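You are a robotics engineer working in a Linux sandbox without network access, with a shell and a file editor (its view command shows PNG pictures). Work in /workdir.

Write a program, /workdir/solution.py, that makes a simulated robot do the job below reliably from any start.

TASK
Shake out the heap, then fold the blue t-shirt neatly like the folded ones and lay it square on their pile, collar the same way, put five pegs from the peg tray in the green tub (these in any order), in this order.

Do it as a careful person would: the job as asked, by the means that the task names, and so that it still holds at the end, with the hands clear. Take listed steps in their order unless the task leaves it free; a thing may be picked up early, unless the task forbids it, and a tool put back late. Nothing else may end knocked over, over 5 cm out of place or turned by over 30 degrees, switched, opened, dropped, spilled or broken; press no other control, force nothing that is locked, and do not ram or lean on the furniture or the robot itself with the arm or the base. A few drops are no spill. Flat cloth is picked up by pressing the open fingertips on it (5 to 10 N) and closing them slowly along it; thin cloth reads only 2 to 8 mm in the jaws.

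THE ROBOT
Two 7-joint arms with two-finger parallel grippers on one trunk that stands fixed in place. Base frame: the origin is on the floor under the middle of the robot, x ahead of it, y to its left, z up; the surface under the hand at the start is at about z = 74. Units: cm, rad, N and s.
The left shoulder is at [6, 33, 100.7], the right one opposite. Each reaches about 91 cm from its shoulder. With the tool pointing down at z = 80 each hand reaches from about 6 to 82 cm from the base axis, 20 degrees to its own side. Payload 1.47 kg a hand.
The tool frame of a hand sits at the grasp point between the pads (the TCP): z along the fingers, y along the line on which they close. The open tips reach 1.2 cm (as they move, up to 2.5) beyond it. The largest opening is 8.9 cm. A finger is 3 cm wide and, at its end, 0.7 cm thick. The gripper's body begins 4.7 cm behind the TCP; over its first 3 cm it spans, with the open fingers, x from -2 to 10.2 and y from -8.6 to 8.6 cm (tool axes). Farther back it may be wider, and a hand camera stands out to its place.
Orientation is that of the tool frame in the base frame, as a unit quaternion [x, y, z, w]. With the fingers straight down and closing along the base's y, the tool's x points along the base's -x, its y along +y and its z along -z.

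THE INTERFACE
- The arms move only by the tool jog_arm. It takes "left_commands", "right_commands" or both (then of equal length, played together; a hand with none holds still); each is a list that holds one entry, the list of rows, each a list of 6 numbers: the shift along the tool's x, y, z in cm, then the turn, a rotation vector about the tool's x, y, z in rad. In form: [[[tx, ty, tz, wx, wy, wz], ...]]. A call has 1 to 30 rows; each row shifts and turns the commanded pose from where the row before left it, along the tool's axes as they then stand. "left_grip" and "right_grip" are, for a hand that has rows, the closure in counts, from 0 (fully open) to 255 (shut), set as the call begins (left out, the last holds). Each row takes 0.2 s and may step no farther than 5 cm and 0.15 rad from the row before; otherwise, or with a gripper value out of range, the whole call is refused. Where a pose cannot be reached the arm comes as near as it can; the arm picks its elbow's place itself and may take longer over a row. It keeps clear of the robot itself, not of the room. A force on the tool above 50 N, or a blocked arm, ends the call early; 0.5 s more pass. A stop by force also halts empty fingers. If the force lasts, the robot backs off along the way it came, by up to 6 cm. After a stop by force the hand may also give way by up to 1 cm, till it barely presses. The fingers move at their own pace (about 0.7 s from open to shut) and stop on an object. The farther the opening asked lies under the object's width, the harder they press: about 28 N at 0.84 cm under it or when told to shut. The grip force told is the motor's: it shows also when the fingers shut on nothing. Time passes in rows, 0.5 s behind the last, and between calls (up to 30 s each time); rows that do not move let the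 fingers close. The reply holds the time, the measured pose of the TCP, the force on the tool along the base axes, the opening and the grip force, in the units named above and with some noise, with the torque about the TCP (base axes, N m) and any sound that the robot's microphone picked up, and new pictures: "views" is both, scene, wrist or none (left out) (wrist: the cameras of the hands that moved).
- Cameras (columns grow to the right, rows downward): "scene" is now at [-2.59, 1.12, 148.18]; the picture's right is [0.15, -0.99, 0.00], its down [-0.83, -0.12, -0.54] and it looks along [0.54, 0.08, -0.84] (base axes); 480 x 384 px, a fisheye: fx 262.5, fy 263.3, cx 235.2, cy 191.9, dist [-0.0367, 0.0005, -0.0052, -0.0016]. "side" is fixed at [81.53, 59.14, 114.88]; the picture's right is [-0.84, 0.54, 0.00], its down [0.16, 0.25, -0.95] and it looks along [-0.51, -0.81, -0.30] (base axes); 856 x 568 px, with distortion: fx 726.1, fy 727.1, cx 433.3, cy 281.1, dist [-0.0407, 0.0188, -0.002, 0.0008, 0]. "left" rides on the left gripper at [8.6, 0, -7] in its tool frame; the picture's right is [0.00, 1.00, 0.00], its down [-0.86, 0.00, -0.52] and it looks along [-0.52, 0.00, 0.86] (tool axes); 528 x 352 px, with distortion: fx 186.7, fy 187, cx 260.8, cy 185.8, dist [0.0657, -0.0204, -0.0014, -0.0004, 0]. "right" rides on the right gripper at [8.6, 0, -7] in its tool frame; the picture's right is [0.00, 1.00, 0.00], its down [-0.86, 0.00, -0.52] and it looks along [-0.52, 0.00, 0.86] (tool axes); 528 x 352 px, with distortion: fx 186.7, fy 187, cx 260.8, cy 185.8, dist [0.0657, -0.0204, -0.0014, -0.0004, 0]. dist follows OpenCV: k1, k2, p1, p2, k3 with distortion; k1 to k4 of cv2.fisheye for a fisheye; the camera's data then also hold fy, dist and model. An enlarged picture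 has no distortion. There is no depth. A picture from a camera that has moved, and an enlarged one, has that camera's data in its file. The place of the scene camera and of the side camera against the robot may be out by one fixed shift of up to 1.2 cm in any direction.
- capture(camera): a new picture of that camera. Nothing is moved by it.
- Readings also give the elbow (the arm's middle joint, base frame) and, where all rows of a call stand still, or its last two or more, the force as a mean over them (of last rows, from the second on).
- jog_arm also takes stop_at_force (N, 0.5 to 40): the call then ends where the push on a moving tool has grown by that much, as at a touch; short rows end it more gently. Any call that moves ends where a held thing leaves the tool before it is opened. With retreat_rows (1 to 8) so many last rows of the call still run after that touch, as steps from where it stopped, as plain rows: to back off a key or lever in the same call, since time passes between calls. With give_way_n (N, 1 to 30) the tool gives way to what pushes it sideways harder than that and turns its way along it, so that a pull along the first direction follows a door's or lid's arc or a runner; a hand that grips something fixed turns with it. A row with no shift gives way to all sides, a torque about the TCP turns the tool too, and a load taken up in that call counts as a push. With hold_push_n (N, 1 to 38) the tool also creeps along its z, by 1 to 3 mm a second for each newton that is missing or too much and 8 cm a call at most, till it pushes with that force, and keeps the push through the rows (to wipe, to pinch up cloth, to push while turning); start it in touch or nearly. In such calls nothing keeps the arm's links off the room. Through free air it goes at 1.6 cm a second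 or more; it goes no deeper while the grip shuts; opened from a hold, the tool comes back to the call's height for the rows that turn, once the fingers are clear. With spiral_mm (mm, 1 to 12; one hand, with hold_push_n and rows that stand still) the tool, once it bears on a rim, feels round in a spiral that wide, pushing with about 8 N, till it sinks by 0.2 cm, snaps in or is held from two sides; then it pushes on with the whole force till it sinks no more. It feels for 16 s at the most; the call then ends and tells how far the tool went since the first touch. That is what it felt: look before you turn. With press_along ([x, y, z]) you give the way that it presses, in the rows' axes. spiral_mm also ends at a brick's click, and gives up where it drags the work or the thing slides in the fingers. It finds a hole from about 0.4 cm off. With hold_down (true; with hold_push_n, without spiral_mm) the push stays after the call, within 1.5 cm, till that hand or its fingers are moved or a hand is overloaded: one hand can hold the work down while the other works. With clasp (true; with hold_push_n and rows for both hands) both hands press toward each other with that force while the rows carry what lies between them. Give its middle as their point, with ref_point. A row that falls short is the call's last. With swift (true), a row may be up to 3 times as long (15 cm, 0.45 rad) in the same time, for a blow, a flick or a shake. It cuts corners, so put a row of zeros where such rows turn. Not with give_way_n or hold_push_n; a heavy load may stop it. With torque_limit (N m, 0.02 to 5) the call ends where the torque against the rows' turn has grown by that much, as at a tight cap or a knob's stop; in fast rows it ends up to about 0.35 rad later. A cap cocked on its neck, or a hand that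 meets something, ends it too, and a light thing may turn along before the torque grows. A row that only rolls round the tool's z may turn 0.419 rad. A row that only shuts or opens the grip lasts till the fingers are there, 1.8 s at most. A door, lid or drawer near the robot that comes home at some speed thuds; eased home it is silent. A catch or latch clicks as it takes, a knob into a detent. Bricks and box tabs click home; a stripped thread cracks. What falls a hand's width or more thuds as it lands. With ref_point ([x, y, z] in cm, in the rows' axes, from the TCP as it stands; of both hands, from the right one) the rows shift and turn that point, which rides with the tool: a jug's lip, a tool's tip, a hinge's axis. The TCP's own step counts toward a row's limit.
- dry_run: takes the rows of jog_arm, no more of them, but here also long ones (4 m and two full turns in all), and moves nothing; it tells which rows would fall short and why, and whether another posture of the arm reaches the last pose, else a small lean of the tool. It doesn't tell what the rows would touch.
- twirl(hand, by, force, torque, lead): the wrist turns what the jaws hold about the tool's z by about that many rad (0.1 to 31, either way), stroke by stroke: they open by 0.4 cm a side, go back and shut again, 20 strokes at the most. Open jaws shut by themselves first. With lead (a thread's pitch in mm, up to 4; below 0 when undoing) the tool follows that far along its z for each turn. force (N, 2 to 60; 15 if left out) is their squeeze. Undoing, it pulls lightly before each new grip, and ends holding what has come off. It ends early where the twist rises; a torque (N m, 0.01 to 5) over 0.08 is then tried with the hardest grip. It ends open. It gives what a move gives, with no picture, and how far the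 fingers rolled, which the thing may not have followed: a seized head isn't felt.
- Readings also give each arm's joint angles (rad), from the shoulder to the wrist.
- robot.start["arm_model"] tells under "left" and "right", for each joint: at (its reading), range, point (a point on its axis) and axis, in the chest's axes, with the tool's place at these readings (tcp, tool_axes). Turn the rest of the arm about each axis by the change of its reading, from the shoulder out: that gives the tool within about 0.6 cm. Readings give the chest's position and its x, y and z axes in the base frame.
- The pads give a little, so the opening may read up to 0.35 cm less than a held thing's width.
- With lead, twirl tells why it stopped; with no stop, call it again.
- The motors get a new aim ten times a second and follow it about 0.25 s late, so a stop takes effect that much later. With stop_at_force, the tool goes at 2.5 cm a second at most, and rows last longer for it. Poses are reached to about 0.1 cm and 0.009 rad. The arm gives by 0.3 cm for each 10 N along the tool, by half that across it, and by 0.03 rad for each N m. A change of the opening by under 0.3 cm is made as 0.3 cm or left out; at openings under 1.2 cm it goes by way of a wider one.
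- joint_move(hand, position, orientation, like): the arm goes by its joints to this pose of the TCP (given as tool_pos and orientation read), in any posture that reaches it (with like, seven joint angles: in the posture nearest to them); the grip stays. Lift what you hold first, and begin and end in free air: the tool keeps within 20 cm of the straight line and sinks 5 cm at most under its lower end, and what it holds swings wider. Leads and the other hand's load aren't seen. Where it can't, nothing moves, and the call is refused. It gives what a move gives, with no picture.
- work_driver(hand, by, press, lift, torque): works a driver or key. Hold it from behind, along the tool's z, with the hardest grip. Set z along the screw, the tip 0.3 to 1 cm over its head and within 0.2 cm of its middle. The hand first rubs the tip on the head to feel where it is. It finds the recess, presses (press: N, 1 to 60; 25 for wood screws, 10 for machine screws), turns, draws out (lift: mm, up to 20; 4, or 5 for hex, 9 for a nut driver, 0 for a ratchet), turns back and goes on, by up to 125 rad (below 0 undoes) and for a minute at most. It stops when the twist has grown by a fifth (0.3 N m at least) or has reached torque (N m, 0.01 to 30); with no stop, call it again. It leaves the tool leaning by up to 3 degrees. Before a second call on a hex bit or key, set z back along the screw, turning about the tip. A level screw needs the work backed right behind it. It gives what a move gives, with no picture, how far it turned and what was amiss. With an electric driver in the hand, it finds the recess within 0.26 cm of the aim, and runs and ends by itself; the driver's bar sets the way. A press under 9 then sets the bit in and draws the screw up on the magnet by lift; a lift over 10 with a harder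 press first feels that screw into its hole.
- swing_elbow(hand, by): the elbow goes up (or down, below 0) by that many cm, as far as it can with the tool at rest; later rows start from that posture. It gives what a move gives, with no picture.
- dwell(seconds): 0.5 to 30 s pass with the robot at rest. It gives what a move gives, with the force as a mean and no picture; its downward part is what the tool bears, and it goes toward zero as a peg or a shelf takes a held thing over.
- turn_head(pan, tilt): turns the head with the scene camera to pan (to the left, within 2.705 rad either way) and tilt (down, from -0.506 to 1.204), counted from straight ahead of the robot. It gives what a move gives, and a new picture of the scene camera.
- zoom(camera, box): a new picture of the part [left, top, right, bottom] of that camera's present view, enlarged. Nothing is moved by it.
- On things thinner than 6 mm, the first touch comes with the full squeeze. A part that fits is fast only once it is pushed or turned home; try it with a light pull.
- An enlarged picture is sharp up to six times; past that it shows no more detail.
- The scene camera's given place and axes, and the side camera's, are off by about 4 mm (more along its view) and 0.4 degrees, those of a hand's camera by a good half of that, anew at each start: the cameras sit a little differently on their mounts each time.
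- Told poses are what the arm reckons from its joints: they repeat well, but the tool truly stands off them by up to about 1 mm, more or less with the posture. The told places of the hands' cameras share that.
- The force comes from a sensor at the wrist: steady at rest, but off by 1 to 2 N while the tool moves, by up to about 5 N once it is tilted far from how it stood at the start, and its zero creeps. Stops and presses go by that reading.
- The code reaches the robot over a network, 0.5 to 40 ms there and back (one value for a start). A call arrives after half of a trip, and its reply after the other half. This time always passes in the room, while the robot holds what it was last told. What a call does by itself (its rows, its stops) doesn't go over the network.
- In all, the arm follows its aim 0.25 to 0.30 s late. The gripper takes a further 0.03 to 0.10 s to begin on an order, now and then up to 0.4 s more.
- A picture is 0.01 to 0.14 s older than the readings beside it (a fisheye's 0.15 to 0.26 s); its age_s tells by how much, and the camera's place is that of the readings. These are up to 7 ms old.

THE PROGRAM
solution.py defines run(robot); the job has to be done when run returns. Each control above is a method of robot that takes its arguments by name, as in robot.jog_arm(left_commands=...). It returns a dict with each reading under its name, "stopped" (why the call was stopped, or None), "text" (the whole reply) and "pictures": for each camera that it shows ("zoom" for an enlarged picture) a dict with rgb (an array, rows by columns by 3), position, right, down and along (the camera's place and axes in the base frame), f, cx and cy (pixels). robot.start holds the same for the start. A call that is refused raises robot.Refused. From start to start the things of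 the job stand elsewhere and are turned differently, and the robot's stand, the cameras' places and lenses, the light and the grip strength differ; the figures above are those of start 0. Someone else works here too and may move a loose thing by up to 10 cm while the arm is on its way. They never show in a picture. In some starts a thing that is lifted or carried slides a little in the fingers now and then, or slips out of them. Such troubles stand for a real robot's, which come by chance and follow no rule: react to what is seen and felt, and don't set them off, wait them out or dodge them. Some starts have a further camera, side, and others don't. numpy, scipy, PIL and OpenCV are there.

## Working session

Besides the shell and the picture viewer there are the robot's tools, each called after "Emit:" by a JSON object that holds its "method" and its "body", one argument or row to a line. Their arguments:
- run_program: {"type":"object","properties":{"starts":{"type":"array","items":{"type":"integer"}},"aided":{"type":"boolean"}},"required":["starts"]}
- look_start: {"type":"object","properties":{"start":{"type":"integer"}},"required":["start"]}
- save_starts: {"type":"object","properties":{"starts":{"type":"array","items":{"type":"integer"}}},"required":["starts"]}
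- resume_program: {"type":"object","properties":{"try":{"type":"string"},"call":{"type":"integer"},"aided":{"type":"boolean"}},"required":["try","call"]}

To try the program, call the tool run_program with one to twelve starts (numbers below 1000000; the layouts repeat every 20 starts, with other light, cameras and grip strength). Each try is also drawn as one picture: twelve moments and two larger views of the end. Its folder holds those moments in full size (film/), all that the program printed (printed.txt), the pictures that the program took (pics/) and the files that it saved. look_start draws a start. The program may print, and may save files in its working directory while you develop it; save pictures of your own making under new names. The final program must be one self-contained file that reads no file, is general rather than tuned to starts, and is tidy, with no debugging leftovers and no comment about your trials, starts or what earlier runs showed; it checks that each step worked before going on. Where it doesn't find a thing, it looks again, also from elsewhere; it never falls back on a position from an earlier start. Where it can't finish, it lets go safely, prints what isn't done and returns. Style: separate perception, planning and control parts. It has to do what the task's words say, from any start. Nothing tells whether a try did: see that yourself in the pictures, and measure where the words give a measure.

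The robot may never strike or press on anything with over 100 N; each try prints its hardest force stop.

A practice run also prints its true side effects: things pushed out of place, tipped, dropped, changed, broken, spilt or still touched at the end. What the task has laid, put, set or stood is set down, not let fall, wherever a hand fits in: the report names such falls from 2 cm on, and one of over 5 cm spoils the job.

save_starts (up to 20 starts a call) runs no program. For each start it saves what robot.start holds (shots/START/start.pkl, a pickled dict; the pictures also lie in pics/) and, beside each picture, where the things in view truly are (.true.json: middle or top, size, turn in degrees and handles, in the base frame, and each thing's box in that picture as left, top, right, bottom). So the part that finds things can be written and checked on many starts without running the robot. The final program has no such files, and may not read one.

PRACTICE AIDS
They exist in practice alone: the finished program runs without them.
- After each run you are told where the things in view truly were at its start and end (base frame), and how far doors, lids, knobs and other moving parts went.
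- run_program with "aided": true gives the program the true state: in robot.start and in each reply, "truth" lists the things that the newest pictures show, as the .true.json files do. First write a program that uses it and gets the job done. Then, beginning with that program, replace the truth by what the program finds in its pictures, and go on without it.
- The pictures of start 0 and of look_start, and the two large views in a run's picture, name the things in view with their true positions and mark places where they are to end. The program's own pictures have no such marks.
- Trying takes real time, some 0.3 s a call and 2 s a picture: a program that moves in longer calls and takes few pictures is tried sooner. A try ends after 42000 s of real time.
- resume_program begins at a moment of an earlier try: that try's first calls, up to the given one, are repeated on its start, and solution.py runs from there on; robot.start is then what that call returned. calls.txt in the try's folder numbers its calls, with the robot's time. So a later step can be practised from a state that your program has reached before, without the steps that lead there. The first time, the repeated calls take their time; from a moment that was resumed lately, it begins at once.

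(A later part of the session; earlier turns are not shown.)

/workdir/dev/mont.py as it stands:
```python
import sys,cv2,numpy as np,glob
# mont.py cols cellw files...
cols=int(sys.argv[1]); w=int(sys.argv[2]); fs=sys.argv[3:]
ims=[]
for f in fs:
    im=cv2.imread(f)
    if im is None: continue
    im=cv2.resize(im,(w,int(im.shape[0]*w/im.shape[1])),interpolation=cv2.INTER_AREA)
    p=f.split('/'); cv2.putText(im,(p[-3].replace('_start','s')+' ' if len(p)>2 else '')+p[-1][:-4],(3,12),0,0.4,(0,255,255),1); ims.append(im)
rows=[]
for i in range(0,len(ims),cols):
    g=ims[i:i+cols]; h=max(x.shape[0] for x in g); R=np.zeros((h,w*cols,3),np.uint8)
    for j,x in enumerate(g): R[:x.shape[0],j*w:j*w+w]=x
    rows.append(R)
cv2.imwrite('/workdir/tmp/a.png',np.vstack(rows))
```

```bash
cd /workdir; f=$(ls runs/044_start109/*.txt); echo $f; grep -n "AMISS injected" -A60 runs/044_start109/log.txt | cut -c1-200 | head -70; ls runs/044_start109/pics | grep png | tail -22; echo; ls runs/044_start137/pics | grep png | tr '\n' ' '
```

```text
runs/044_start109/calls.txt runs/044_start109/log.txt runs/044_start109/printed.txt
131:AMISS injected
132-   pinch [['left', array([45.8, 35.1]), 89.85, 0.0, -0.07]]
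133-[197 399.3s 7810] shut L [45.9 35.1 79.3] 0.76 [-0.9  0.2  7. ] R [ 42. -32. 102.] 0.0 [-0.9 -0.4  0.1] j1j3 [-0.1  0. ] [0. 0.]
134-      hem [[44.3, 55.6, 78.6], [57.0, 54.2, 80.4]] slv [[42.2, 46.7, 79.5], [46.1, 43.9, 78.5]] neck [45.0, 60.6, 78.6] open 0.25 top 83.7
135-[199 407.2s 8072] cleared L [ 46.1   6.2 155.7] 0.63 [ 0.3  0.4 -1.5] R [ 42. -32. 102.] 0.0 [-0.6 -0.5  0. ] j1j3 [0.4 0.3] [0. 0.]
136-      hem [[47.4, 13.7, 126.7], [56.8, 0.0, 131.6]] slv [[45.9, -2.1, 125.1], [52.8, 7.5, 123.3]] neck [52.5, 10.7, 136.3] open 0.09 top 158.4
137-[206 420.4s 8519] laid down L [ 42.  48. 102.] 3.09 [-0.2 -0.1  0.5] R [ 42. -32. 102.] 3.09 [-0.7 -0.3  0. ] j1j3 [-0.2 -0.2] [0. 0.]
138-      hem [[74.3, 11.2, 74.2], [86.5, -2.1, 74.1]] slv [[70.7, -5.4, 75.0], [76.7, 4.3, 74.7]] neck [85.9, 11.6, 74.5] open 0.13 top 84.7
139-[210 427.3s 8530] rim L [61.8 42.9 74.6] 0.48 [-0.1 -0.2  0.5] R [ 42. -32. 102.] 3.09 [-0.9 -0.5 -0.1] j1j3 [-0.1 -0.1] [0. 0.]
140-      hem [[74.3, 11.2, 74.2], [86.5, -2.1, 74.1]] slv [[70.7, -5.4, 75.0], [76.7, 4.3, 74.7]] neck [85.9, 11.6, 74.5] open 0.13 top 84.7
141-[211 431.6s 8542] slid tray L [71.3 41.3 74.9] 0.44 [-1.6 -0.4 -4.3] R [ 42. -32. 102.] 3.09 [-0.8 -0.5 -0.1] j1j3 [-0.1 -0.1] [0. 0.]
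142-      hem [[74.3, 11.2, 74.2], [86.5, -2.1, 74.1]] slv [[70.7, -5.4, 75.0], [76.7, 4.3, 74.7]] neck [85.9, 11.6, 74.5] open 0.13 top 84.7
143-   torque [-0.21, -0.09, -0.24] True None
144-[217 441.3s 8556] rim L [37.7 41.7 74.6] 0.48 [ 2.1 -0.6  1.1] R [ 42. -32. 102.] 3.09 [-0.9 -0.7  0.1] j1j3 [ 0.  -0.3] [0. 0.]
145-      hem [[74.3, 11.2, 74.2], [86.5, -2.1, 74.1]] slv [[70.7, -5.4, 75.0], [76.7, 4.3, 74.7]] neck [85.9, 11.6, 74.5] open 0.13 top 84.7
146-[218 446.9s 8575] slid tray L [41.1 53.5 74.7] 0.44 [-2.3 -2.8 -1.7] R [ 42. -32. 102.] 3.09 [-0.9 -0.6  0. ] j1j3 [-0.1 -0.4] [0. 0.]
147-      hem [[74.3, 11.2, 74.2], [86.5, -2.1, 74.1]] slv [[70.7, -5.4, 75.0], [76.7, 4.3, 74.7]] neck [85.9, 11.6, 74.5] open 0.13 top 84.7
148-   torque [0.06, 0.03, -0.07] True None
149-[219 453.2s 8596] slid tray L [51.4 63.3 75. ] 0.44 [-0.5 -0.4 -4.2] R [ 42. -32. 102.] 3.09 [-0.8 -0.6 -0.1] j1j3 [-0.3 -0.3] [0. 0.]
150-      hem [[74.3, 11.2, 74.2], [86.5, -2.1, 74.1]] slv [[70.7, -5.4, 75.0], [76.7, 4.3, 74.7]] neck [85.9, 11.6, 74.5] open 0.13 top 84.7
151-   torque [-0.1, 0.12, -0.33] True None
152-[225 463.5s 8612] rim L [72.  33.3 74.5] 0.48 [-2.5  0.8  1.5] R [ 42. -32. 102.] 3.09 [-1.  -0.6 -0.1] j1j3 [ 0. -0.] [0. 0.]
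153-      hem [[74.3, 11.2, 74.2], [86.5, -2.1, 74.1]] slv [[70.7, -5.4, 75.0], [76.7, 4.3, 74.7]] neck [85.9, 11.6, 74.5] open 0.13 top 84.7
154-[227 481.6s 8668] slid tray L [31.1 40.9 74.9] 0.57 [-0.7  0.9 -3.9] R [ 42. -32. 102.] 3.09 [-1.1 -0.4 -0.1] j1j3 [-0.1 -0.1] [0. 0.]
155-      hem [[74.3, 11.2, 74.2], [86.5, -2.1, 74.1]] slv [[70.7, -5.4, 75.0], [76.7, 4.3, 74.7]] neck [85.9, 11.6, 74.5] open 0.13 top 84.7
156-   torque [-0.05, -0.13, 0.66] True None
157-[228 485.4s 8678] slid tray L [34.9 48.  74.9] 0.48 [-3.  -0.5 -3.4] R [ 42. -32. 102.] 3.09 [-1.  -0.3 -0.1] j1j3 [-0.2 -0.2] [0. 0.]
158-      hem [[74.3, 11.2, 74.2], [86.5, -2.1, 74.1]] slv [[70.7, -5.4, 75.0], [76.7, 4.3, 74.7]] neck [85.9, 11.6, 74.5] open 0.13 top 84.7
159-   torque [-0.13, -0.1, 0.5] True None
160-   seen <[51.3 62.5] -7.7 [34.6 27. ]> guess <[51.4 63.3] -8.2 [36.2 33.6]> rim <[51.2 62.3] -9.9 [36.2 33.6]>
161-   pinch [['left', array([73. , -4.4]), -44.64, 0.3, -0.01]]
162-[241 504.1s 8934] shut L [73.  -4.5 75.2] 0.21 [-0.4  0.   6.5] R [ 42. -32. 102.] 3.09 [-1.1 -0.6 -0.2] j1j3 [0.4 0.2] [0. 0.]
163-      hem [[74.3, 11.2, 74.1], [86.5, -2.1, 74.1]] slv [[71.6, -5.0, 74.9], [76.8, 4.3, 74.7]] neck [85.9, 11.5, 74.5] open 0.13 top 84.5
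164-[243 512.4s 9113] hang L [ 46.4  17.  155.3] 0.21 [ 0.7 -0.1 -1.2] R [ 42. -32. 102.] 3.09 [-1.  -0.8 -0.2] j1j3 [0.3 0.1] [0. 0.]
165-      hem [[48.2, 19.0, 106.4], [45.2, 11.7, 119.7]] slv [[51.1, 9.4, 128.9], [39.4, 15.6, 107.8]] neck [54.4, 25.4, 117.8] open 0.09 top 156.5
166-   yaw 0.46
167-[244 518.6s 9237] trailed L [82.  26.  94.4] 0.21 [ 0.3 -0.1  2.1] R [ 42. -32. 102.] 3.09 [-1.1 -0.8 -0.1] j1j3 [ 0.1 -0. ] [0. 0.]
168-      hem [[58.7, 18.7, 75.5], [72.5, 14.0, 75.1]] slv [[82.3, 20.6, 74.1], [49.0, 21.1, 75.0]] neck [69.4, 32.5, 74.5] open 0.24 top 95.4
169-   pinch [['right', array([51. , 18.3]), 105.56, 0.0, -0.07]]
170-[249 532.1s 9563] shut L [81.9 25.9 94. ] 0.21 [0.  0.  0.5] R [51.2 18.6 74.1] 0.53 [-0.3 -0.8  6.9] j1j3 [ 0.1 -0. ] [0.6 0.4]
171-      hem [[58.7, 18.8, 75.4], [72.5, 13.9, 75.1]] slv [[82.3, 20.6, 74.1], [49.2, 20.6, 74.8]] neck [69.4, 32.5, 74.5] open 0.24 top 95.0
172-   span 37.41 pull 0.5 slack 0.0
173-   span 41.25 pull 0.7 slack 0.0
174-   span 44.72 pull 2.4 slack 0.0
175-[257 548.1s 9849] two-hand hang L [ 49.9  34.5 145.9] 0.21 [ 0.4 -0.9 -0.2] R [ 49.7  -8.5 146. ] 0.48 [-1.2  0.2 -0.6] j1j3 [ 0.  -0.1] [0.4 0.1]
176-      hem [[56.7, 18.1, 102.0], [55.5, 26.2, 111.4]] slv [[54.6, 33.2, 117.5], [50.1, -7.8, 148.1]] neck [42.8, 13.5, 120.6] open 0.16 top 148.6
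177-[259 556.2s 10003] laid L [81.2 34.  79.2] 0.21 [0.2 0.3 1.4] R [81.  -8.  79.1] 0.48 [-0.6 -0.6  0. ] j1j3 [ 0. -0.] [0.3 0.1]
178-      hem [[57.3, 18.0, 74.4], [60.4, 24.3, 74.7]] slv [[64.0, 32.9, 74.1], [82.3, -6.8, 80.7]] neck [57.2, 13.0, 78.0] open 0.32 top 81.2
179-   laid span 42.92 corners False pinches False hem side right sleeve [True, False]
180-   next right keeper None
181-   pinch [['right', array([53. , 14.1]), 109.89, 0.0, -0.07]]
182-[266 570.9s 10291] shut L [81.1 34.  79.1] 0.21 [-0.6 -0.1  0.6] R [53.2 14.3 74.4] 0.61 [-0.3  0.1  6.9] j1j3 [ 0. -0.] [0.5 0.4]
183-      hem [[56.0, 17.3, 74.3], [60.1, 23.8, 74.7]] slv [[64.0, 32.9, 74.1], [83.6, -8.7, 76.4]] neck [56.5, 12.9, 76.7] open 0.31 top 80.1
184-   span 34.46 pull 0.8 slack 0.3
185-   span 37.64 pull 1.4 slack 0.3
186-   span 39.47 pull 1.4 slack 0.3
187-   span 41.31 pull 2.4 slack 0.3
188-[275 589.9s 10653] two-hand hang L [ 50.   32.8 145.9] 0.21 [ 0.5 -1.2 -0.1] R [ 49.8  -6.7 145.9] 0.53 [-1.1  0.8 -0.7] j1j3 [ 0.  -0.1] [0.5 0.1]
189-      hem [[50.2, -4.5, 145.1], [47.0, 3.6, 130.0]] slv [[47.2, 11.8, 129.4], [49.7, 18.6, 106.2]] neck [57.6, 11.6, 130.8] open 0.13 top 149.3
190-[277 600.0s 10818] laid L [81.  32.8 79.1] 0.21 [-0.2 -0.2  0.3] R [81.  -6.7 79.1] 0.53 [-1.3 -0.4 -0.4] j1j3 [-0.5  1.1] [0.3 0.1]
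191-      hem [[81.9, -4.3, 78.1], [67.4, 4.1, 77.7]] slv [[67.6, 12.0, 78.0], [51.3, 16.0, 77.2]] neck [80.7, 9.1, 74.2] open 0.24 top 81.7
201_side.png
204_zoom.png
205_side.png
207_zoom.png
208_side.png
211_zoom.png
212_side.png
215_scene.png
222_left.png
224_left.png
227_zoom.png
228_side.png
235_scene.png
241_scene.png
270_left.png
272_left.png
274_zoom.png
283_zoom.png
299_zoom.png
319_zoom.png
327_zoom.png
345_zoom.png

000_left.png 000_right.png 000_scene.png 000_side.png 004_scene.png 005_zoom.png 014_left.png 015_zoom.png 016_zoom.png 018_right.png 019_zoom.png 021_right.png 024_zoom.png 026_zoom.png 027_zoom.png 037_scene.png 045_scene.png 046_zoom.png 058_zoom.png 076_zoom.png 097_zoom.png 107_zoom.png 125_zoom.png 146_zoom.png 155_zoom.png 175_zoom.png 198_zoom.png 207_zoom.png 229_zoom.png 250_zoom.png 
```

```bash
cd /workdir; cat dev/src/a_head.py dev/src/d_plan.py
```

```text
"""Shakes out a t-shirt, folds it, lays it on the pile and puts five pegs in the tub.

Lengths are in cm and angles in rad. On a shirt, u runs from the collar to the hem and v to the left of that.
"""
from contextlib import suppress
from itertools import permutations

import cv2
import numpy as np
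from scipy.ndimage import gaussian_filter1d
from scipy.optimize import least_squares
from scipy.spatial import cKDTree
from scipy.spatial.transform import Rotation
from scipy.stats import theilslopes
import time, json, builtins, sys  #DEV
np.set_printoptions(precision=1, suppress=True, linewidth=170)  #DEV
_LOG = open('log.txt', 'w'); _T0 = time.time()  #DEV
def _r(x): return round(float(x), 2) if isinstance(x, (float, np.floating)) else {k: _r(v) for k, v in x.items()} if isinstance(x, dict) else [_r(v) for v in x] if isinstance(x, (list, tuple)) else x  #DEV
def log(*a): builtins.print(*[_r(x) for x in a], file=_LOG, flush=True)  #DEV

TABLE = 74.0
QUARTER = np.pi / 2
SIDE = {"left": 1, "right": -1}
OTHER = {"left": "right", "right": "left"}


class Trouble(Exception):
    """A step that could not be done."""


# ---------------------------------------------------------------- geometry

def vec(*values):
    return np.array(values, float)


def norm(v):
    return float(np.linalg.norm(v))


def unit(v):
    return v / max(norm(v), 1e-9)


def heading(angle):
    return vec(np.cos(angle), np.sin(angle))


def bearing(v):
    return float(np.arctan2(v[1], v[0]))


def leftward(v):
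    return vec(-v[1], v[0])


def wrap(angle, period=2 * np.pi):
    return (angle + period / 2) % period - period / 2


def turn(rotvec):
    return Rotation.from_rotvec(rotvec).as_matrix()


def rotvec(matrix):
    return Rotation.from_matrix(matrix).as_rotvec()


def distances(points, point):
    return np.linalg.norm(points - point, axis=-1)


def at_height(points, z):
    return np.concatenate([points, np.full(np.shape(points)[:-1] + (1,), z)], -1)


def resample(points, step):
    """Points at equal distances along a closed polyline."""
    points = np.vstack([points, points[:1]])
    run_length = np.r_[0, np.cumsum(np.linalg.norm(np.diff(points, axis=0), axis=1))]
    at = np.arange(0, run_length[-1], step)
    return np.column_stack([np.interp(at, run_length, column) for column in points.T])


def normals(outline, span):
    """The outward normals of an anticlockwise outline."""
    along = np.roll(outline, -span, 0) - np.roll(outline, span, 0)
    return along[:, ::-1] * [1, -1] / (np.linalg.norm(along, axis=1, keepdims=True) + 1e-9)


def bends(outline, span):
    """By how much an anticlockwise outline turns to the left at each point."""
    edge = outline @ [1, 1j]
    return np.angle((np.roll(edge, -span) - edge) * np.conj(edge - np.roll(edge, span)))


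class Frame:
    """Axes u and v on the table."""

    def __init__(self, origin, yaw):
        self.origin, self.yaw = vec(*origin), float(yaw)
        self.u, self.v = heading(yaw), leftward(heading(yaw))

    def at(self, u, v):
        return self.origin + np.multiply.outer(u, self.u) + np.multiply.outer(v, self.v)

    def local(self, points):
        return (points - self.origin) @ np.column_stack([self.u, self.v])
    def __repr__(self): return f"<{self.origin} {np.degrees(self.yaw):.1f} {getattr(self, 'size', '')}>"  #DEV


class Box(Frame):
    """A rectangle around its origin."""

    def __init__(self, origin, yaw, size):
        super().__init__(origin, yaw)
        self.size = vec(*size)

    @classmethod
    def around(cls, points):
        yaw = wrap(np.radians(cv2.minAreaRect(points.astype(np.float32))[2]), np.pi / 2)
        return cls.aligned(points, yaw)

    @classmethod
    def aligned(cls, points, yaw):
        frame = Frame((0, 0), yaw)
        local = frame.local(points)
        return cls(frame.at(*(local.min(0) + local.max(0)) / 2), yaw, np.ptp(local, axis=0))

    def lengthwise(self):
        """The same rectangle with u along its longer side."""
        return self if self.size[0] >= self.size[1] else Box(self.origin, self.yaw + QUARTER, self.size[::-1])

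    def moved(self, start, end):
        """The rectangle as it rides on a frame that goes from one place to another."""
        return Box(end.at(*start.local(self.origin)), self.yaw + end.yaw - start.yaw, self.size)

    def corners(self):
        return self.at(*(np.array([(1, 1), (-1, 1), (-1, -1), (1, -1)]) * self.size / 2).T)

    def gap(self, points):
        """How far the points lie outside; below 0 inside."""
        beyond = np.abs(self.local(points)) - self.size / 2
        return np.linalg.norm(np.maximum(beyond, 0), axis=-1) + np.minimum(beyond.max(-1), 0)


# ---------------------------------------------------------------- planning

TIP = 2.5          # how far the nearly shut fingertips reach beyond the TCP
STRETCH = 61.5     # the longest distance from shoulder to wrist that is used
REACH = 84.0       # how far from its shoulder a hand can pinch on the table
SHELF = (57, 124)  # the hand's axis stays in front of this x or under this z
DROP = 65.5        # how far the neck hangs below a pinch at the hem
HANG = TABLE + DROP + 4
DOWN = np.diag([1.0, -1.0, -1.0])
SHOULDER = {hand: vec(6, 33 * side, 100.7) for hand, side in SIDE.items()}


def aim(xy, z, yaw=0.0, lean=0.0, tilt=0.0):
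    """A goal for a hand: its fingertips' place, the bearing of its camera, its least lean and its sideways tilt."""
    return vec(xy[0], xy[1], z, yaw, lean, tilt)


PARK = {"left": aim((42, 48), 102), "right": aim((42, -32), 102)}


def lean_needed(hand, tip):
    """The least lean away from the shoulder with which the fingertips reach a point, clear of the shelves."""
    offset = tip - SHOULDER[hand]
    lean = np.linspace(-0.4, 2.2, 261)
    out = norm(offset[:2]) - (24.7 + TIP) * np.sin(lean) - 7.6 * np.cos(lean)
    up = offset[2] + (24.7 + TIP) * np.cos(lean) - 7.6 * np.sin(lean)
    back = np.linspace(0, 30, 31)[:, None]
    x = tip[0] - back * np.sin(lean) * unit(offset[:2])[0]
    z = tip[2] + back * np.cos(lean)
    spare, headroom = STRETCH - np.hypot(out, up), np.maximum(SHELF[0] - x, SHELF[1] - z).min(0)
    return lean[np.argmax(100 * np.minimum(spare, 0) + np.minimum(headroom, 0))]


def tool_pose(hand, goal):
    """The TCP's position and axes for an aim."""
    tip, (yaw, lean, tilt) = goal[:3], goal[3:]
    outward = unit((tip - SHOULDER[hand])[:2])
    upright = turn([0, 0, yaw]) @ turn([tilt, 0, 0]) @ DOWN
    lean = max(lean, lean_needed(hand, tip) - min(np.arcsin(upright[:2, 2] @ outward), 0))
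    axes = turn(lean * vec(outward[1], -outward[0], 0)) @ upright
    return tip - TIP * axes[:, 2], axes


def solve_arm(hand, model, chest, goal):
    """Joint angles for an aim, near the posture with the elbow up and the wrist unwound."""
    position, axes = tool_pose(hand, goal)
    towards = bearing(goal[:2] - SHOULDER[hand][:2])
    angles = vec(0, -0.2, 0, 1.8, 0, 1.5, SIDE[hand] * (goal[3] - towards))
    for _ in range(60):
        spin, shift, joints = np.eye(3), np.array(chest, float), []
        for point, axis, change in zip(np.array(model["point"]), np.array(model["axis"]), angles - model["at"]):
            joints.append((spin @ point + shift, spin @ axis))
            own = turn(unit(axis) * change)
            shift, spin = shift + spin @ (point - own @ point), spin @ own
        tcp = spin @ model["tcp"] + shift
        error = np.r_[(position - tcp) / 30, rotvec(axes @ (spin @ np.transpose(model["tool_axes"])).T)]
        jacobian = np.array([np.r_[np.cross(axis, tcp - point) / 30, axis] for point, axis in joints]).T
        step = jacobian.T @ np.linalg.solve(jacobian @ jacobian.T + 0.003 * np.eye(6), error)
        angles = np.clip(angles + step * min(1, 0.3 / (np.abs(step).max() + 1e-9)), *np.transpose(model["range"]))
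    return angles


def closure(opening):
    return int(np.interp(opening, [0, 4.0, 4.75, 5.4, 8.87], [245, 140, 120, 100, 0])) if opening else 255


def abreast(frame, u, half, z, angle=0.0):
    """Aims for both hands, to either side of a frame's axis and turned inward by an angle."""
    return {hand: aim(frame.at(u, side * half), z, frame.yaw - side * angle) for hand, side in SIDE.items()}


def along_edge(frame, places, v, z, lag=0.0, hanging=True):
    """Aims for both hands on an edge that runs along a frame's u. The right wrist may lag behind in a turn to the right.

    Each place is a u and how much deeper in the cloth than the other one it lies.
    """
    return {hand: aim(frame.at(u, v - deeper * (not hanging)), z - deeper * hanging, frame.yaw + lag * (hand == "right"))
            for hand, (u, deeper) in places.items()}


class Pinch:
    """Open fingertips set astride an edge of the cloth: level, with the outer one a little lower."""

    def __init__(self, hand, point, outward, yaw=None, opening=4.7, lean=0.0, z=TABLE + 0.2):
        self.hand, self.point, self.outward, self.opening = hand, point, outward, opening
        self.radius = norm(point - SHOULDER[hand][:2])
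        towards = bearing(point - SHOULDER[hand][:2])
        wanted = towards if yaw is None else yaw
        twist = wanted + wrap(bearing(outward) - QUARTER - wanted, np.pi) - towards
        self.lean = max(lean, lean_needed(hand, vec(*point, z)))
        free = max(np.arcsin(0.08 / max(self.lean, 0.08)), 0.15)
        half_turns = np.round(twist / np.pi) if self.lean < 0.3 else 0
        twist = np.clip(half_turns * np.pi + np.clip(wrap(twist, np.pi), -free, free), -2.85, 2.85)
        self.aim = aim(point, z, towards + twist, lean)
        for _ in range(3):
            closing = tool_pose(hand, self.aim)[1][:, 1]
            self.aim[5] += np.arcsin(closing[2]) + 0.07 * np.clip(2 * closing[:2] @ outward, -1, 1)

    def hanging_yaw(self):
        """The hand's bearing that turns the pinched tip toward the right, however it lay, as far as the wrist goes."""
        return np.clip(wrap(self.aim[3] - bearing(self.outward) - QUARTER + 0.8) - 0.8, -1.7, 1.0)

    def possible(self, room):
        fingers = Box(self.point, self.aim[3], (3, self.opening + 1.4))
        return self.radius <= REACH and room.clearance(resample(fingers.corners(), 1)).min() > 0.8


def pinch_near(hand, cloth, room, spot, outward, inset, within=5.0, **options):
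    """A pinch at a spot of the cloth's edge or else at the nearest one where the fingers have room, or None."""
    gaps = distances(cloth.points, spot)
    order = np.argsort(gaps)[:np.sum(gaps < within)]
    for point, normal in [(spot, outward)] + list(zip(cloth.points[order], cloth.outward[order])):
        pinch = Pinch(hand, point - inset * normal, normal, **options)
        if pinch.possible(room):
            return pinch
    return None


def pinch_tip(cloth, room, merits):
    """A pinch at a pointed part of the cloth. The merits tell by hand how welcome each point of the outline is."""
    hands = list(merits)
    merit = np.array([merits[hand] + 6 * cloth.bend + 17 * cloth.broad_bend for hand in hands])
    for which, i in zip(*np.unravel_index(np.argsort(-merit, axis=None)[:np.isfinite(merit).sum()], merit.shape)):
        outward = cloth.pointing(cloth.points[i])
        pinch = Pinch(hands[which], cloth.points[i] - 1.8 * outward, outward, opening=5.4)
        if pinch.possible(room):
            return pinch
    raise Trouble("no part of the shirt can be reached")


def pinch_sideways(cloth, room):
    """A pinch at the tip that stands out farthest to a side, where a heap's height does not distort its outline."""
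    out = 2.5 * np.abs(cloth.points[:, 1] - cloth.middle[1])
    return pinch_tip(cloth, room, {"right": out + 2, "left": out})


def pinch_farthest(hand, cloth, room, place):
    """A pinch at the tip that lies farthest from a place."""
    return pinch_tip(cloth, room, {hand: 2 * distances(cloth.points, place)})


def pinch_below(hand, cloth, room, held):
    """A pinch at the tip that hung on the side of a hand."""
    x, y = (cloth.points - held).T
    return pinch_tip(cloth, room, {hand: np.where(x < -9, 0.5 * SIDE[hand] * y - x - 7 * cloth.broad_bend, -np.inf)})


def pinch_hem(corners, cloth, room, slant):
    """Pinches at both corners of a hem that points to the robot or to its right, or None.

    The fingers close along the hem, or with a slant of 1 toward the corners.
    """
    across = unit(corners["left"] - corners["right"])
    outward = leftward(across)
    if not slant:
        pinches = []
        for hand, side in SIDE.items():
            frame = Frame(corners[hand], bearing(outward))
            hem, edge = cloth.reach(frame, 0, 1, side * 2.5, 1.0), cloth.reach(frame, 1, -side, -2, 1.0)
            spot = frame.at(np.clip(np.nan_to_num(hem), -1, 1.5) - 1.4, -side * np.clip(np.nan_to_num(edge), -1, 1.5))
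            pinches.append(pinch_near(hand, cloth, room, spot, side * across, 1.0, 3.5, yaw=bearing(-outward), opening=4.4))
        return pinches if all(pinches) else None
    pinches = [pinch_near(hand, cloth, room, corners[hand], unit(outward + side * across), 1.3, 3.5,
                          yaw=bearing(-outward) - side * 1.5 * QUARTER) for hand, side in SIDE.items()]
    return pinches if all(pinches) else None


def pinch_shoulder(hand, side, frame, cloth, room, **options):
    """A pinch as far out on the top edge of a sleeve as the fingers have room, clear of the layer that lies on it."""
    u, v = frame.local(cloth.points).T
    fit = (u > 8) & (u < 22) & (side * v > 15) & (cloth.outward @ frame.u < 0.1)
    for i in np.argsort(np.where(fit, 0.25 * u - side * v, np.inf))[:fit.sum()]:
        inset = np.clip(side * v[i] - HALF_WIDTH - 2.8, 0, 0.7)
        pinch = Pinch(hand, cloth.points[i] - inset * cloth.outward[i], cloth.outward[i], **options)
        if pinch.possible(room):
            return pinch
    raise Trouble("a sleeve can't be reached")


def pinch_side(hand, side, frame, cloth, room, places, **options):
    """A pinch on a side edge, at the first of these u at which the fingers have room."""
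    for u in places:
        v = side * (cloth.reach(frame, 1, side, u) - 0.9)
        if side * v > 8:
            pinch = Pinch(hand, frame.at(u, v), side * frame.v, **options)
            if pinch.possible(room):
                return pinch
    raise Trouble("an edge of the shirt can't be reached")


def plan_middle(room):
    """A frame at the table's edge, midway between the linen tray and the things to the right."""
    return Frame((room.edge, np.clip(np.mean(room.free_strip()), -5, 20)), 0)


def plan_lane(room):
    """Where to lay the shirt out: its collar near, and with room for the fingers to its right."""
    u, v = np.transpose([(9, 26), (13, 29), (18, 29), (23, 28), (28, 27), (36, 27)])

    def cost(lane):
        right = min(box.gap(lane.at(u, -v)).min() for box in (room.peg_tray, room.tub))
        body, sleeve = (room.tray.gap(lane.at(u, reach)).min() for reach in (24.5, v))
        return np.maximum([4 - right, 1.5 - body, 2 - sleeve], 0) ** 2 @ [1, 1, 0.05] + 0.1 * abs(lane.origin[1] - 6)

    places = plan_middle(room).origin[1] + np.arange(-6, 6, 0.5)
    return min((Frame((max(room.edge + 4.5, 29), y), 0) for y in places), key=cost)


def plan_slide(room, frame):
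    """By how much the shirt has to go to the right, to be in reach and clear of the linen tray."""
    right, left = room.free_strip()
    return frame.at(15, 0)[1] - max(np.clip(left - 37, -3, 5), right + 14)


def has_room(room, body):
    """Whether a shirt that lies there leaves the fingers room to fold it."""
    places = body.at(*np.transpose([(0, 0), (12, -27), (18, -28), (24, -27), (33, -24), (10, 23.5), (35, 23.5)]))
    return bool(np.all(room.clearance(places) > [0.7, 0.8, 0.8, 0.8, 3.2, 0, 0]))


def plan_tray_strokes(room, limit):
    """How the linen tray goes to the left of a y, where both hands reach it, and turns a quarter to the left.

    Each stroke is a grip on a long rim (its u and its side) and the frames that the tray passes. The tray trails
    behind the grip, which can't bear much twist, and its corners keep off the wall.
    """
    home, turned = room.tray, QUARTER + room.tray.yaw - room.pile.yaw
    x, y = home.origin
    slanted, across = Frame((65.5, np.clip(limit + 26, y - 8.7, y - 7)), 1.0), Frame((54.5, limit + 21.5), turned)
    return [((-14, -1), [home, Frame((min(x - 1.5, 45), y - 5.3), 0), slanted]),
            ((0, 1), [slanted, Frame((57.5, 0.6 * slanted.origin[1] + 0.4 * across.origin[1]), 1.3), across]),
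            ((0, -1), [across, Frame((max(room.edge + 18, 44.5), across.origin[1]), turned)])]


def between(start, end):
    """Frames at small steps from one to another, without the first."""
    steps = np.linspace(vec(*start.origin, start.yaw), vec(*end.origin, end.yaw), 6)
    return [Frame(step[:2], step[2]) for step in steps[1:]]


def on_rim(frame, width, grip, height):
    """The left hand's aim so high above its grip on a long rim of the linen tray, tilted away from the pile."""
    u, side = grip
    place = frame.at(u, side * (width / 2 - 0.05 + 0.18 * height))
    return {"left": aim(place, TABLE + 0.55 + height, frame.yaw, 0, -0.18 * side)}


class Flap:
    """A part of the shirt that both hands turn over a line, while the rest of the shirt keeps its outline.

    The line and that outline are given in the shirt's frame. The line has its u toward the flap.
    """

    def __init__(self, shirt, line, span, short, rest=None):
        self.shirt, self.rest, self.line, self.span = shirt, rest, line, span
        self.places, self.attitudes, self.further = {}, {}, dict.fromkeys(SIDE, -short)

    @property
    def crease(self):
        return Frame(self.shirt.at(*self.line.origin), self.shirt.yaw + self.line.yaw)

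    def hold(self, hand, point, yaw, lean=0.0, turns=True):
        """Notes where and how a hand has the flap while that lies out flat."""
        self.places[hand], self.attitudes[hand] = self.crease.local(point), (yaw, lean, turns)

    def slacken(self, by, hands=SIDE):
        """Brings these hands nearer to the middle between both, along the crease."""
        middle = np.mean(list(self.places.values()), 0)[1]
        for hand in hands:
            self.places[hand][1] -= np.sign(self.places[hand][1] - middle) * by / len(hands)

    def aims(self, swing, height):
        """The hands at a swing from 1 (the flap out flat) to -1 (over), and at a share of the flap's width up.

        Each turns with its piece of cloth. A leaning hand, which passes under the other arm, keeps low and turns early.
        """
        aims = {}
        for hand, (radius, v) in self.places.items():
            yaw, lean, turns = self.attitudes[hand]
            point = self.crease.at(radius * swing + min(swing, 0) * self.further[hand], v)
            turned, rise = (max(2 * swing - 1, -1), min(radius, 16)) if lean else (swing, radius)
            twist = wrap(yaw - self.crease.yaw - QUARTER, np.pi) * turns
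            if abs(twist) > 1.1:
                twist = SIDE[hand] * (twist * SIDE[hand] % np.pi)
            yaw += (twist if turned > 0 else np.clip(twist, -0.95, 0.95)) * turned - twist
            lean *= np.clip((norm(point - SHOULDER[hand][:2]) - 36) / 22, 0, 1)
            aims[hand] = aim(point, TABLE + 0.9 + height * rise + 1.3 * (swing < 0), yaw, lean)
        return aims

    def overshoot(self, cloth):
        """How far the cloth still reaches beyond the crease on each hand's side, or None if that can't be seen."""
        along = np.arange(*self.span, 2.0)
        beyond = np.array([cloth.reach(self.crease, 0, 1, v) for v in along])
        seen = beyond > -8
        log('   beyond', beyond)  #DEV
        if seen.sum() < 3:
            return None
        ends = {hand: np.clip(place[1], *self.span) for hand, place in self.places.items()}
        return {hand: np.average(beyond[seen], weights=np.exp(-(2.4 * (along[seen] - end) / np.ptp(along)) ** 2))
                for hand, end in ends.items()}
```

```bash
cd /workdir; p=runs/044_start109/pics; q=runs/044_start137/pics; r=runs/044_start121/pics; ls $r | grep scene.png | tr '\n' ' '; python3 dev/mont.py 4 400 $p/235_scene.png $p/241_scene.png $p/274_zoom.png $p/283_zoom.png $q/037_scene.png $q/045_scene.png $q/046_zoom.png $q/058_zoom.png $(ls $r/*scene.png | sed -n 3,4p); grep -E "cleared|laid down|pinch \[|shut " -A1 runs/044_start137/log.txt | cut -c1-170 | head -24;  grep -E "cleared|laid down|pinch \[|shut " -A1 runs/044_start121/log.txt | cut -c1-170 | head -24
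```

```text
000_scene.png 004_scene.png 036_scene.png 044_scene.png 237_scene.png    pinch [['right', array([57.8, 27.3]), 38.63, 0.43, -0.16]]
[27 38.6s 219] shut L [ 42.  48. 102.] 7.99 [0.2 0.1 0. ] R [58.  27.5 74.8] 0.49 [-0.8 -1.   7.7] j1j3 [-0.2 -0.2] [0.7 0.3]
      hem [[60.8, 16.0, 74.5], [50.3, 13.3, 74.2]] slv [[59.1, 28.4, 75.3], [58.3, 9.2, 74.1]] neck [40.4, 18.3, 74.5] open 0.11 top 88.4
[29 45.3s 393] cleared L [ 42.   48.1 102. ] 7.99 [ 0.2  0.  -0.1] R [ 40.9  13.2 155.6] 0.43 [-0.2 -0.7 -1.5] j1j3 [-0.2 -0.2] [0.7 0.5]
      hem [[43.2, 5.9, 84.7], [40.6, 16.3, 105.8]] slv [[42.0, 13.0, 156.4], [39.3, 18.4, 90.8]] neck [41.4, 7.5, 124.5] open 0.07 top 156.9
[36 58.8s 757] laid down L [ 42.  48. 102.] 3.14 [ 0.2  0.4 -0.1] R [ 42. -32. 102.] 3.14 [ 0.3 -0.3  0.2] j1j3 [-0.2 -0.2] [ 0. -0.]
      hem [[33.7, 10.2, 74.2], [48.1, 18.4, 75.6]] slv [[78.2, 15.9, 75.4], [36.2, 19.5, 74.1]] neck [63.8, 19.2, 74.2] open 0.23 top 81.6
   pinch [['left', array([34.8, 14.6]), -94.29, 0.0, 0.07]]
[41 66.9s 941] shut L [35.1 14.6 74.9] 0.69 [1.3 0.8 6.5] R [ 42. -32. 102.] 3.14 [ 0.2 -0.2 -0.2] j1j3 [0.2 0.3] [ 0. -0.]
      hem [[32.3, 9.5, 74.1], [47.3, 18.2, 75.6]] slv [[77.8, 16.0, 75.4], [35.8, 19.8, 74.1]] neck [63.1, 19.1, 74.2] open 0.23 top 81.1
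--
   pinch [['right', array([41.9, 24.2]), 72.69, 0.0, -0.07]]
[50 92.6s 1781] shut L [76.9 27.7 94.1] 0.53 [-0.1  0.3 -0.3] R [42.3 24.3 74.9] 0.82 [ 1.8 -0.4  7.7] j1j3 [-0.1  0.3] [0.7 0.5]
      hem [[75.5, 24.2, 74.2], [60.0, 20.9, 74.1]] slv [[42.6, 27.0, 74.7], [76.2, 23.1, 86.9]] neck [59.0, 15.7, 75.9] open 0.2 top 96.1
--
   pinch [['left', array([53.3, 33.2]), 39.99, 0.0, -0.07]]
[66 130.8s 3468] shut L [53.6 33.1 74.3] 0.69 [1.1 0.2 6.6] R [76.  -5.6 79.2] 0.76 [-0.3 -0.2  0.1] j1j3 [-0.  0.] [0.2 0.2]
      hem [[55.5, 39.2, 75.1], [46.5, 3.0, 74.2]] slv [[78.5, -5.2, 79.5], [80.1, 30.8, 76.5]] neck [67.2, 7.0, 74.2] open 0.4 top 82.2
--
   pinch [['right', array([45.6, 22.5]), 98.96, 0.0, -0.07]]
[89 187.4s 5599] shut L [76.8 27.9 94. ] 0.43 [ 0.2 -0.1 -0.2] R [45.8 22.5 74.9] 0.89 [1.3 0.7 7.1] j1j3 [0.  0.1] [0.7 0.4]
      hem [[78.8, 26.6, 91.0], [78.2, 31.4, 74.2]] slv [[47.4, 29.5, 74.6], [44.6, 22.0, 74.1]] neck [57.3, 19.6, 74.5] open 0.2 top 97.1
--
   pinch [['right', array([ 58.8, -11.2]), 106.54, 0.0, -0.07]]
   pinch [['right', array([50.2,  7.3]), -17.47, 0.0, 0.07]]
[27 34.8s 217] shut L [ 42.  48. 102.] 8.03 [ 0.4 -0.4  0. ] R [50.4  7.5 74.7] 0.47 [0.1 0.6 7.3] j1j3 [-0.1 -0.2] [0.5 0.3]
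      hem [[45.2, 18.8, 74.5], [55.8, 21.2, 74.2]] slv [[47.3, 7.3, 75.3], [47.7, 25.6, 74.1]] neck [65.6, 16.0, 74.5] open 0.12 top 88.1
[29 41.7s 382] cleared L [ 42.  48. 102.] 8.03 [-0.1 -0.3  0. ] R [ 47.1  14.6 155.1] 0.47 [-0.3  0.2 -1.3] j1j3 [-0.1 -0.2] [0.7 0.4]
      hem [[45.8, 19.3, 83.4], [55.8, 13.7, 104.8]] slv [[45.0, 14.6, 152.7], [56.9, 14.9, 92.0]] neck [43.7, 10.9, 124.4] open 0.07 top 156.6
[36 55.8s 731] laid down L [ 42.  48. 102.] 3.07 [ 0.3 -0.1  0. ] R [ 42.1 -32.  102. ] 3.04 [ 0.1 -0.1  0.1] j1j3 [-0.1 -0.2] [0. 0.]
      hem [[34.8, 20.5, 74.2], [60.8, 13.7, 75.2]] slv [[78.5, 14.6, 78.1], [54.1, 16.6, 74.1]] neck [67.8, 9.7, 80.1] open 0.21 top 83.4
   pinch [['left', array([37.4, 19.6]), -86.56, 0.0, 0.07]]
[41 63.7s 866] shut L [37.6 19.5 74.3] 0.56 [ 0.5 -0.3  6.6] R [ 42.1 -32.  102. ] 3.04 [ 0.2 -0.2  0.2] j1j3 [0.2 0.2] [0. 0.]
      hem [[36.8, 20.3, 74.1], [60.6, 13.6, 75.3]] slv [[78.4, 14.6, 78.1], [53.7, 16.6, 74.1]] neck [67.7, 9.7, 80.1] open 0.21 top 83.3
--
   pinch [['right', array([32.1,  6.2]), 112.7, 0.0, -0.07]]
[50 91.5s 1611] shut L [82.5 28.8 94.1] 0.47 [ 0.  -0.2 -0.5] R [32.3  6.5 74.5] 0.68 [0.8 0.7 6.6] j1j3 [-0.   0.2] [0.5 0.4]
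      hem [[82.9, 28.0, 92.6], [72.0, 25.1, 74.1]] slv [[32.8, 7.4, 74.0], [57.4, 14.1, 74.1]] neck [40.6, 14.7, 74.2] open 0.24 top 95.5
--
   pinch [['left', array([53.9, 20.9]), 49.03, 0.0, -0.07]]
[71 135.5s 3012] shut L [54.1 20.9 74.2] 0.65 [-0.1 -0.3  6.7] R [81.3 -5.  79.1] 0.47 [-0.1  0.   0. ] j1j3 [0.1 0.1] [0.3 0.1]
      hem [[80.4, 35.0, 74.4], [58.9, 23.6, 74.9]] slv [[82.3, -3.8, 79.4], [52.6, 19.3, 74.6]] neck [64.8, -12.0, 74.2] open 0.37 top 83.2
--
   pinch [['left', array([46.9, 39.4]), -6.14, 0.0, -0.07], ['right', array([42.2, -4.4]), -6.14, 0.0, 0.07]]
[91 174.7s 4242] shut L [47.1 39.3 74.2] 0.31 [-0.5 -3.   6.4] R [42.4 -4.  74.2] 0.28 [-0.5  1.4  8.2] j1j3 [-0.1 -0.1] [0.4 0.3]
      hem [[45.1, 39.7, 76.2], [41.5, -4.0, 75.0]] slv [[84.9, -2.0, 77.1], [81.1, 41.5, 74.9]] neck [68.6, 9.3, 74.6] open 0.6 top 80.9
--
   pinch [['left', array([ 48.1, -11.8]), -37.55, 0.5, 0.17], ['right', array([68.3, -5.3]), 0.0, 0.0, 0.07]]
```

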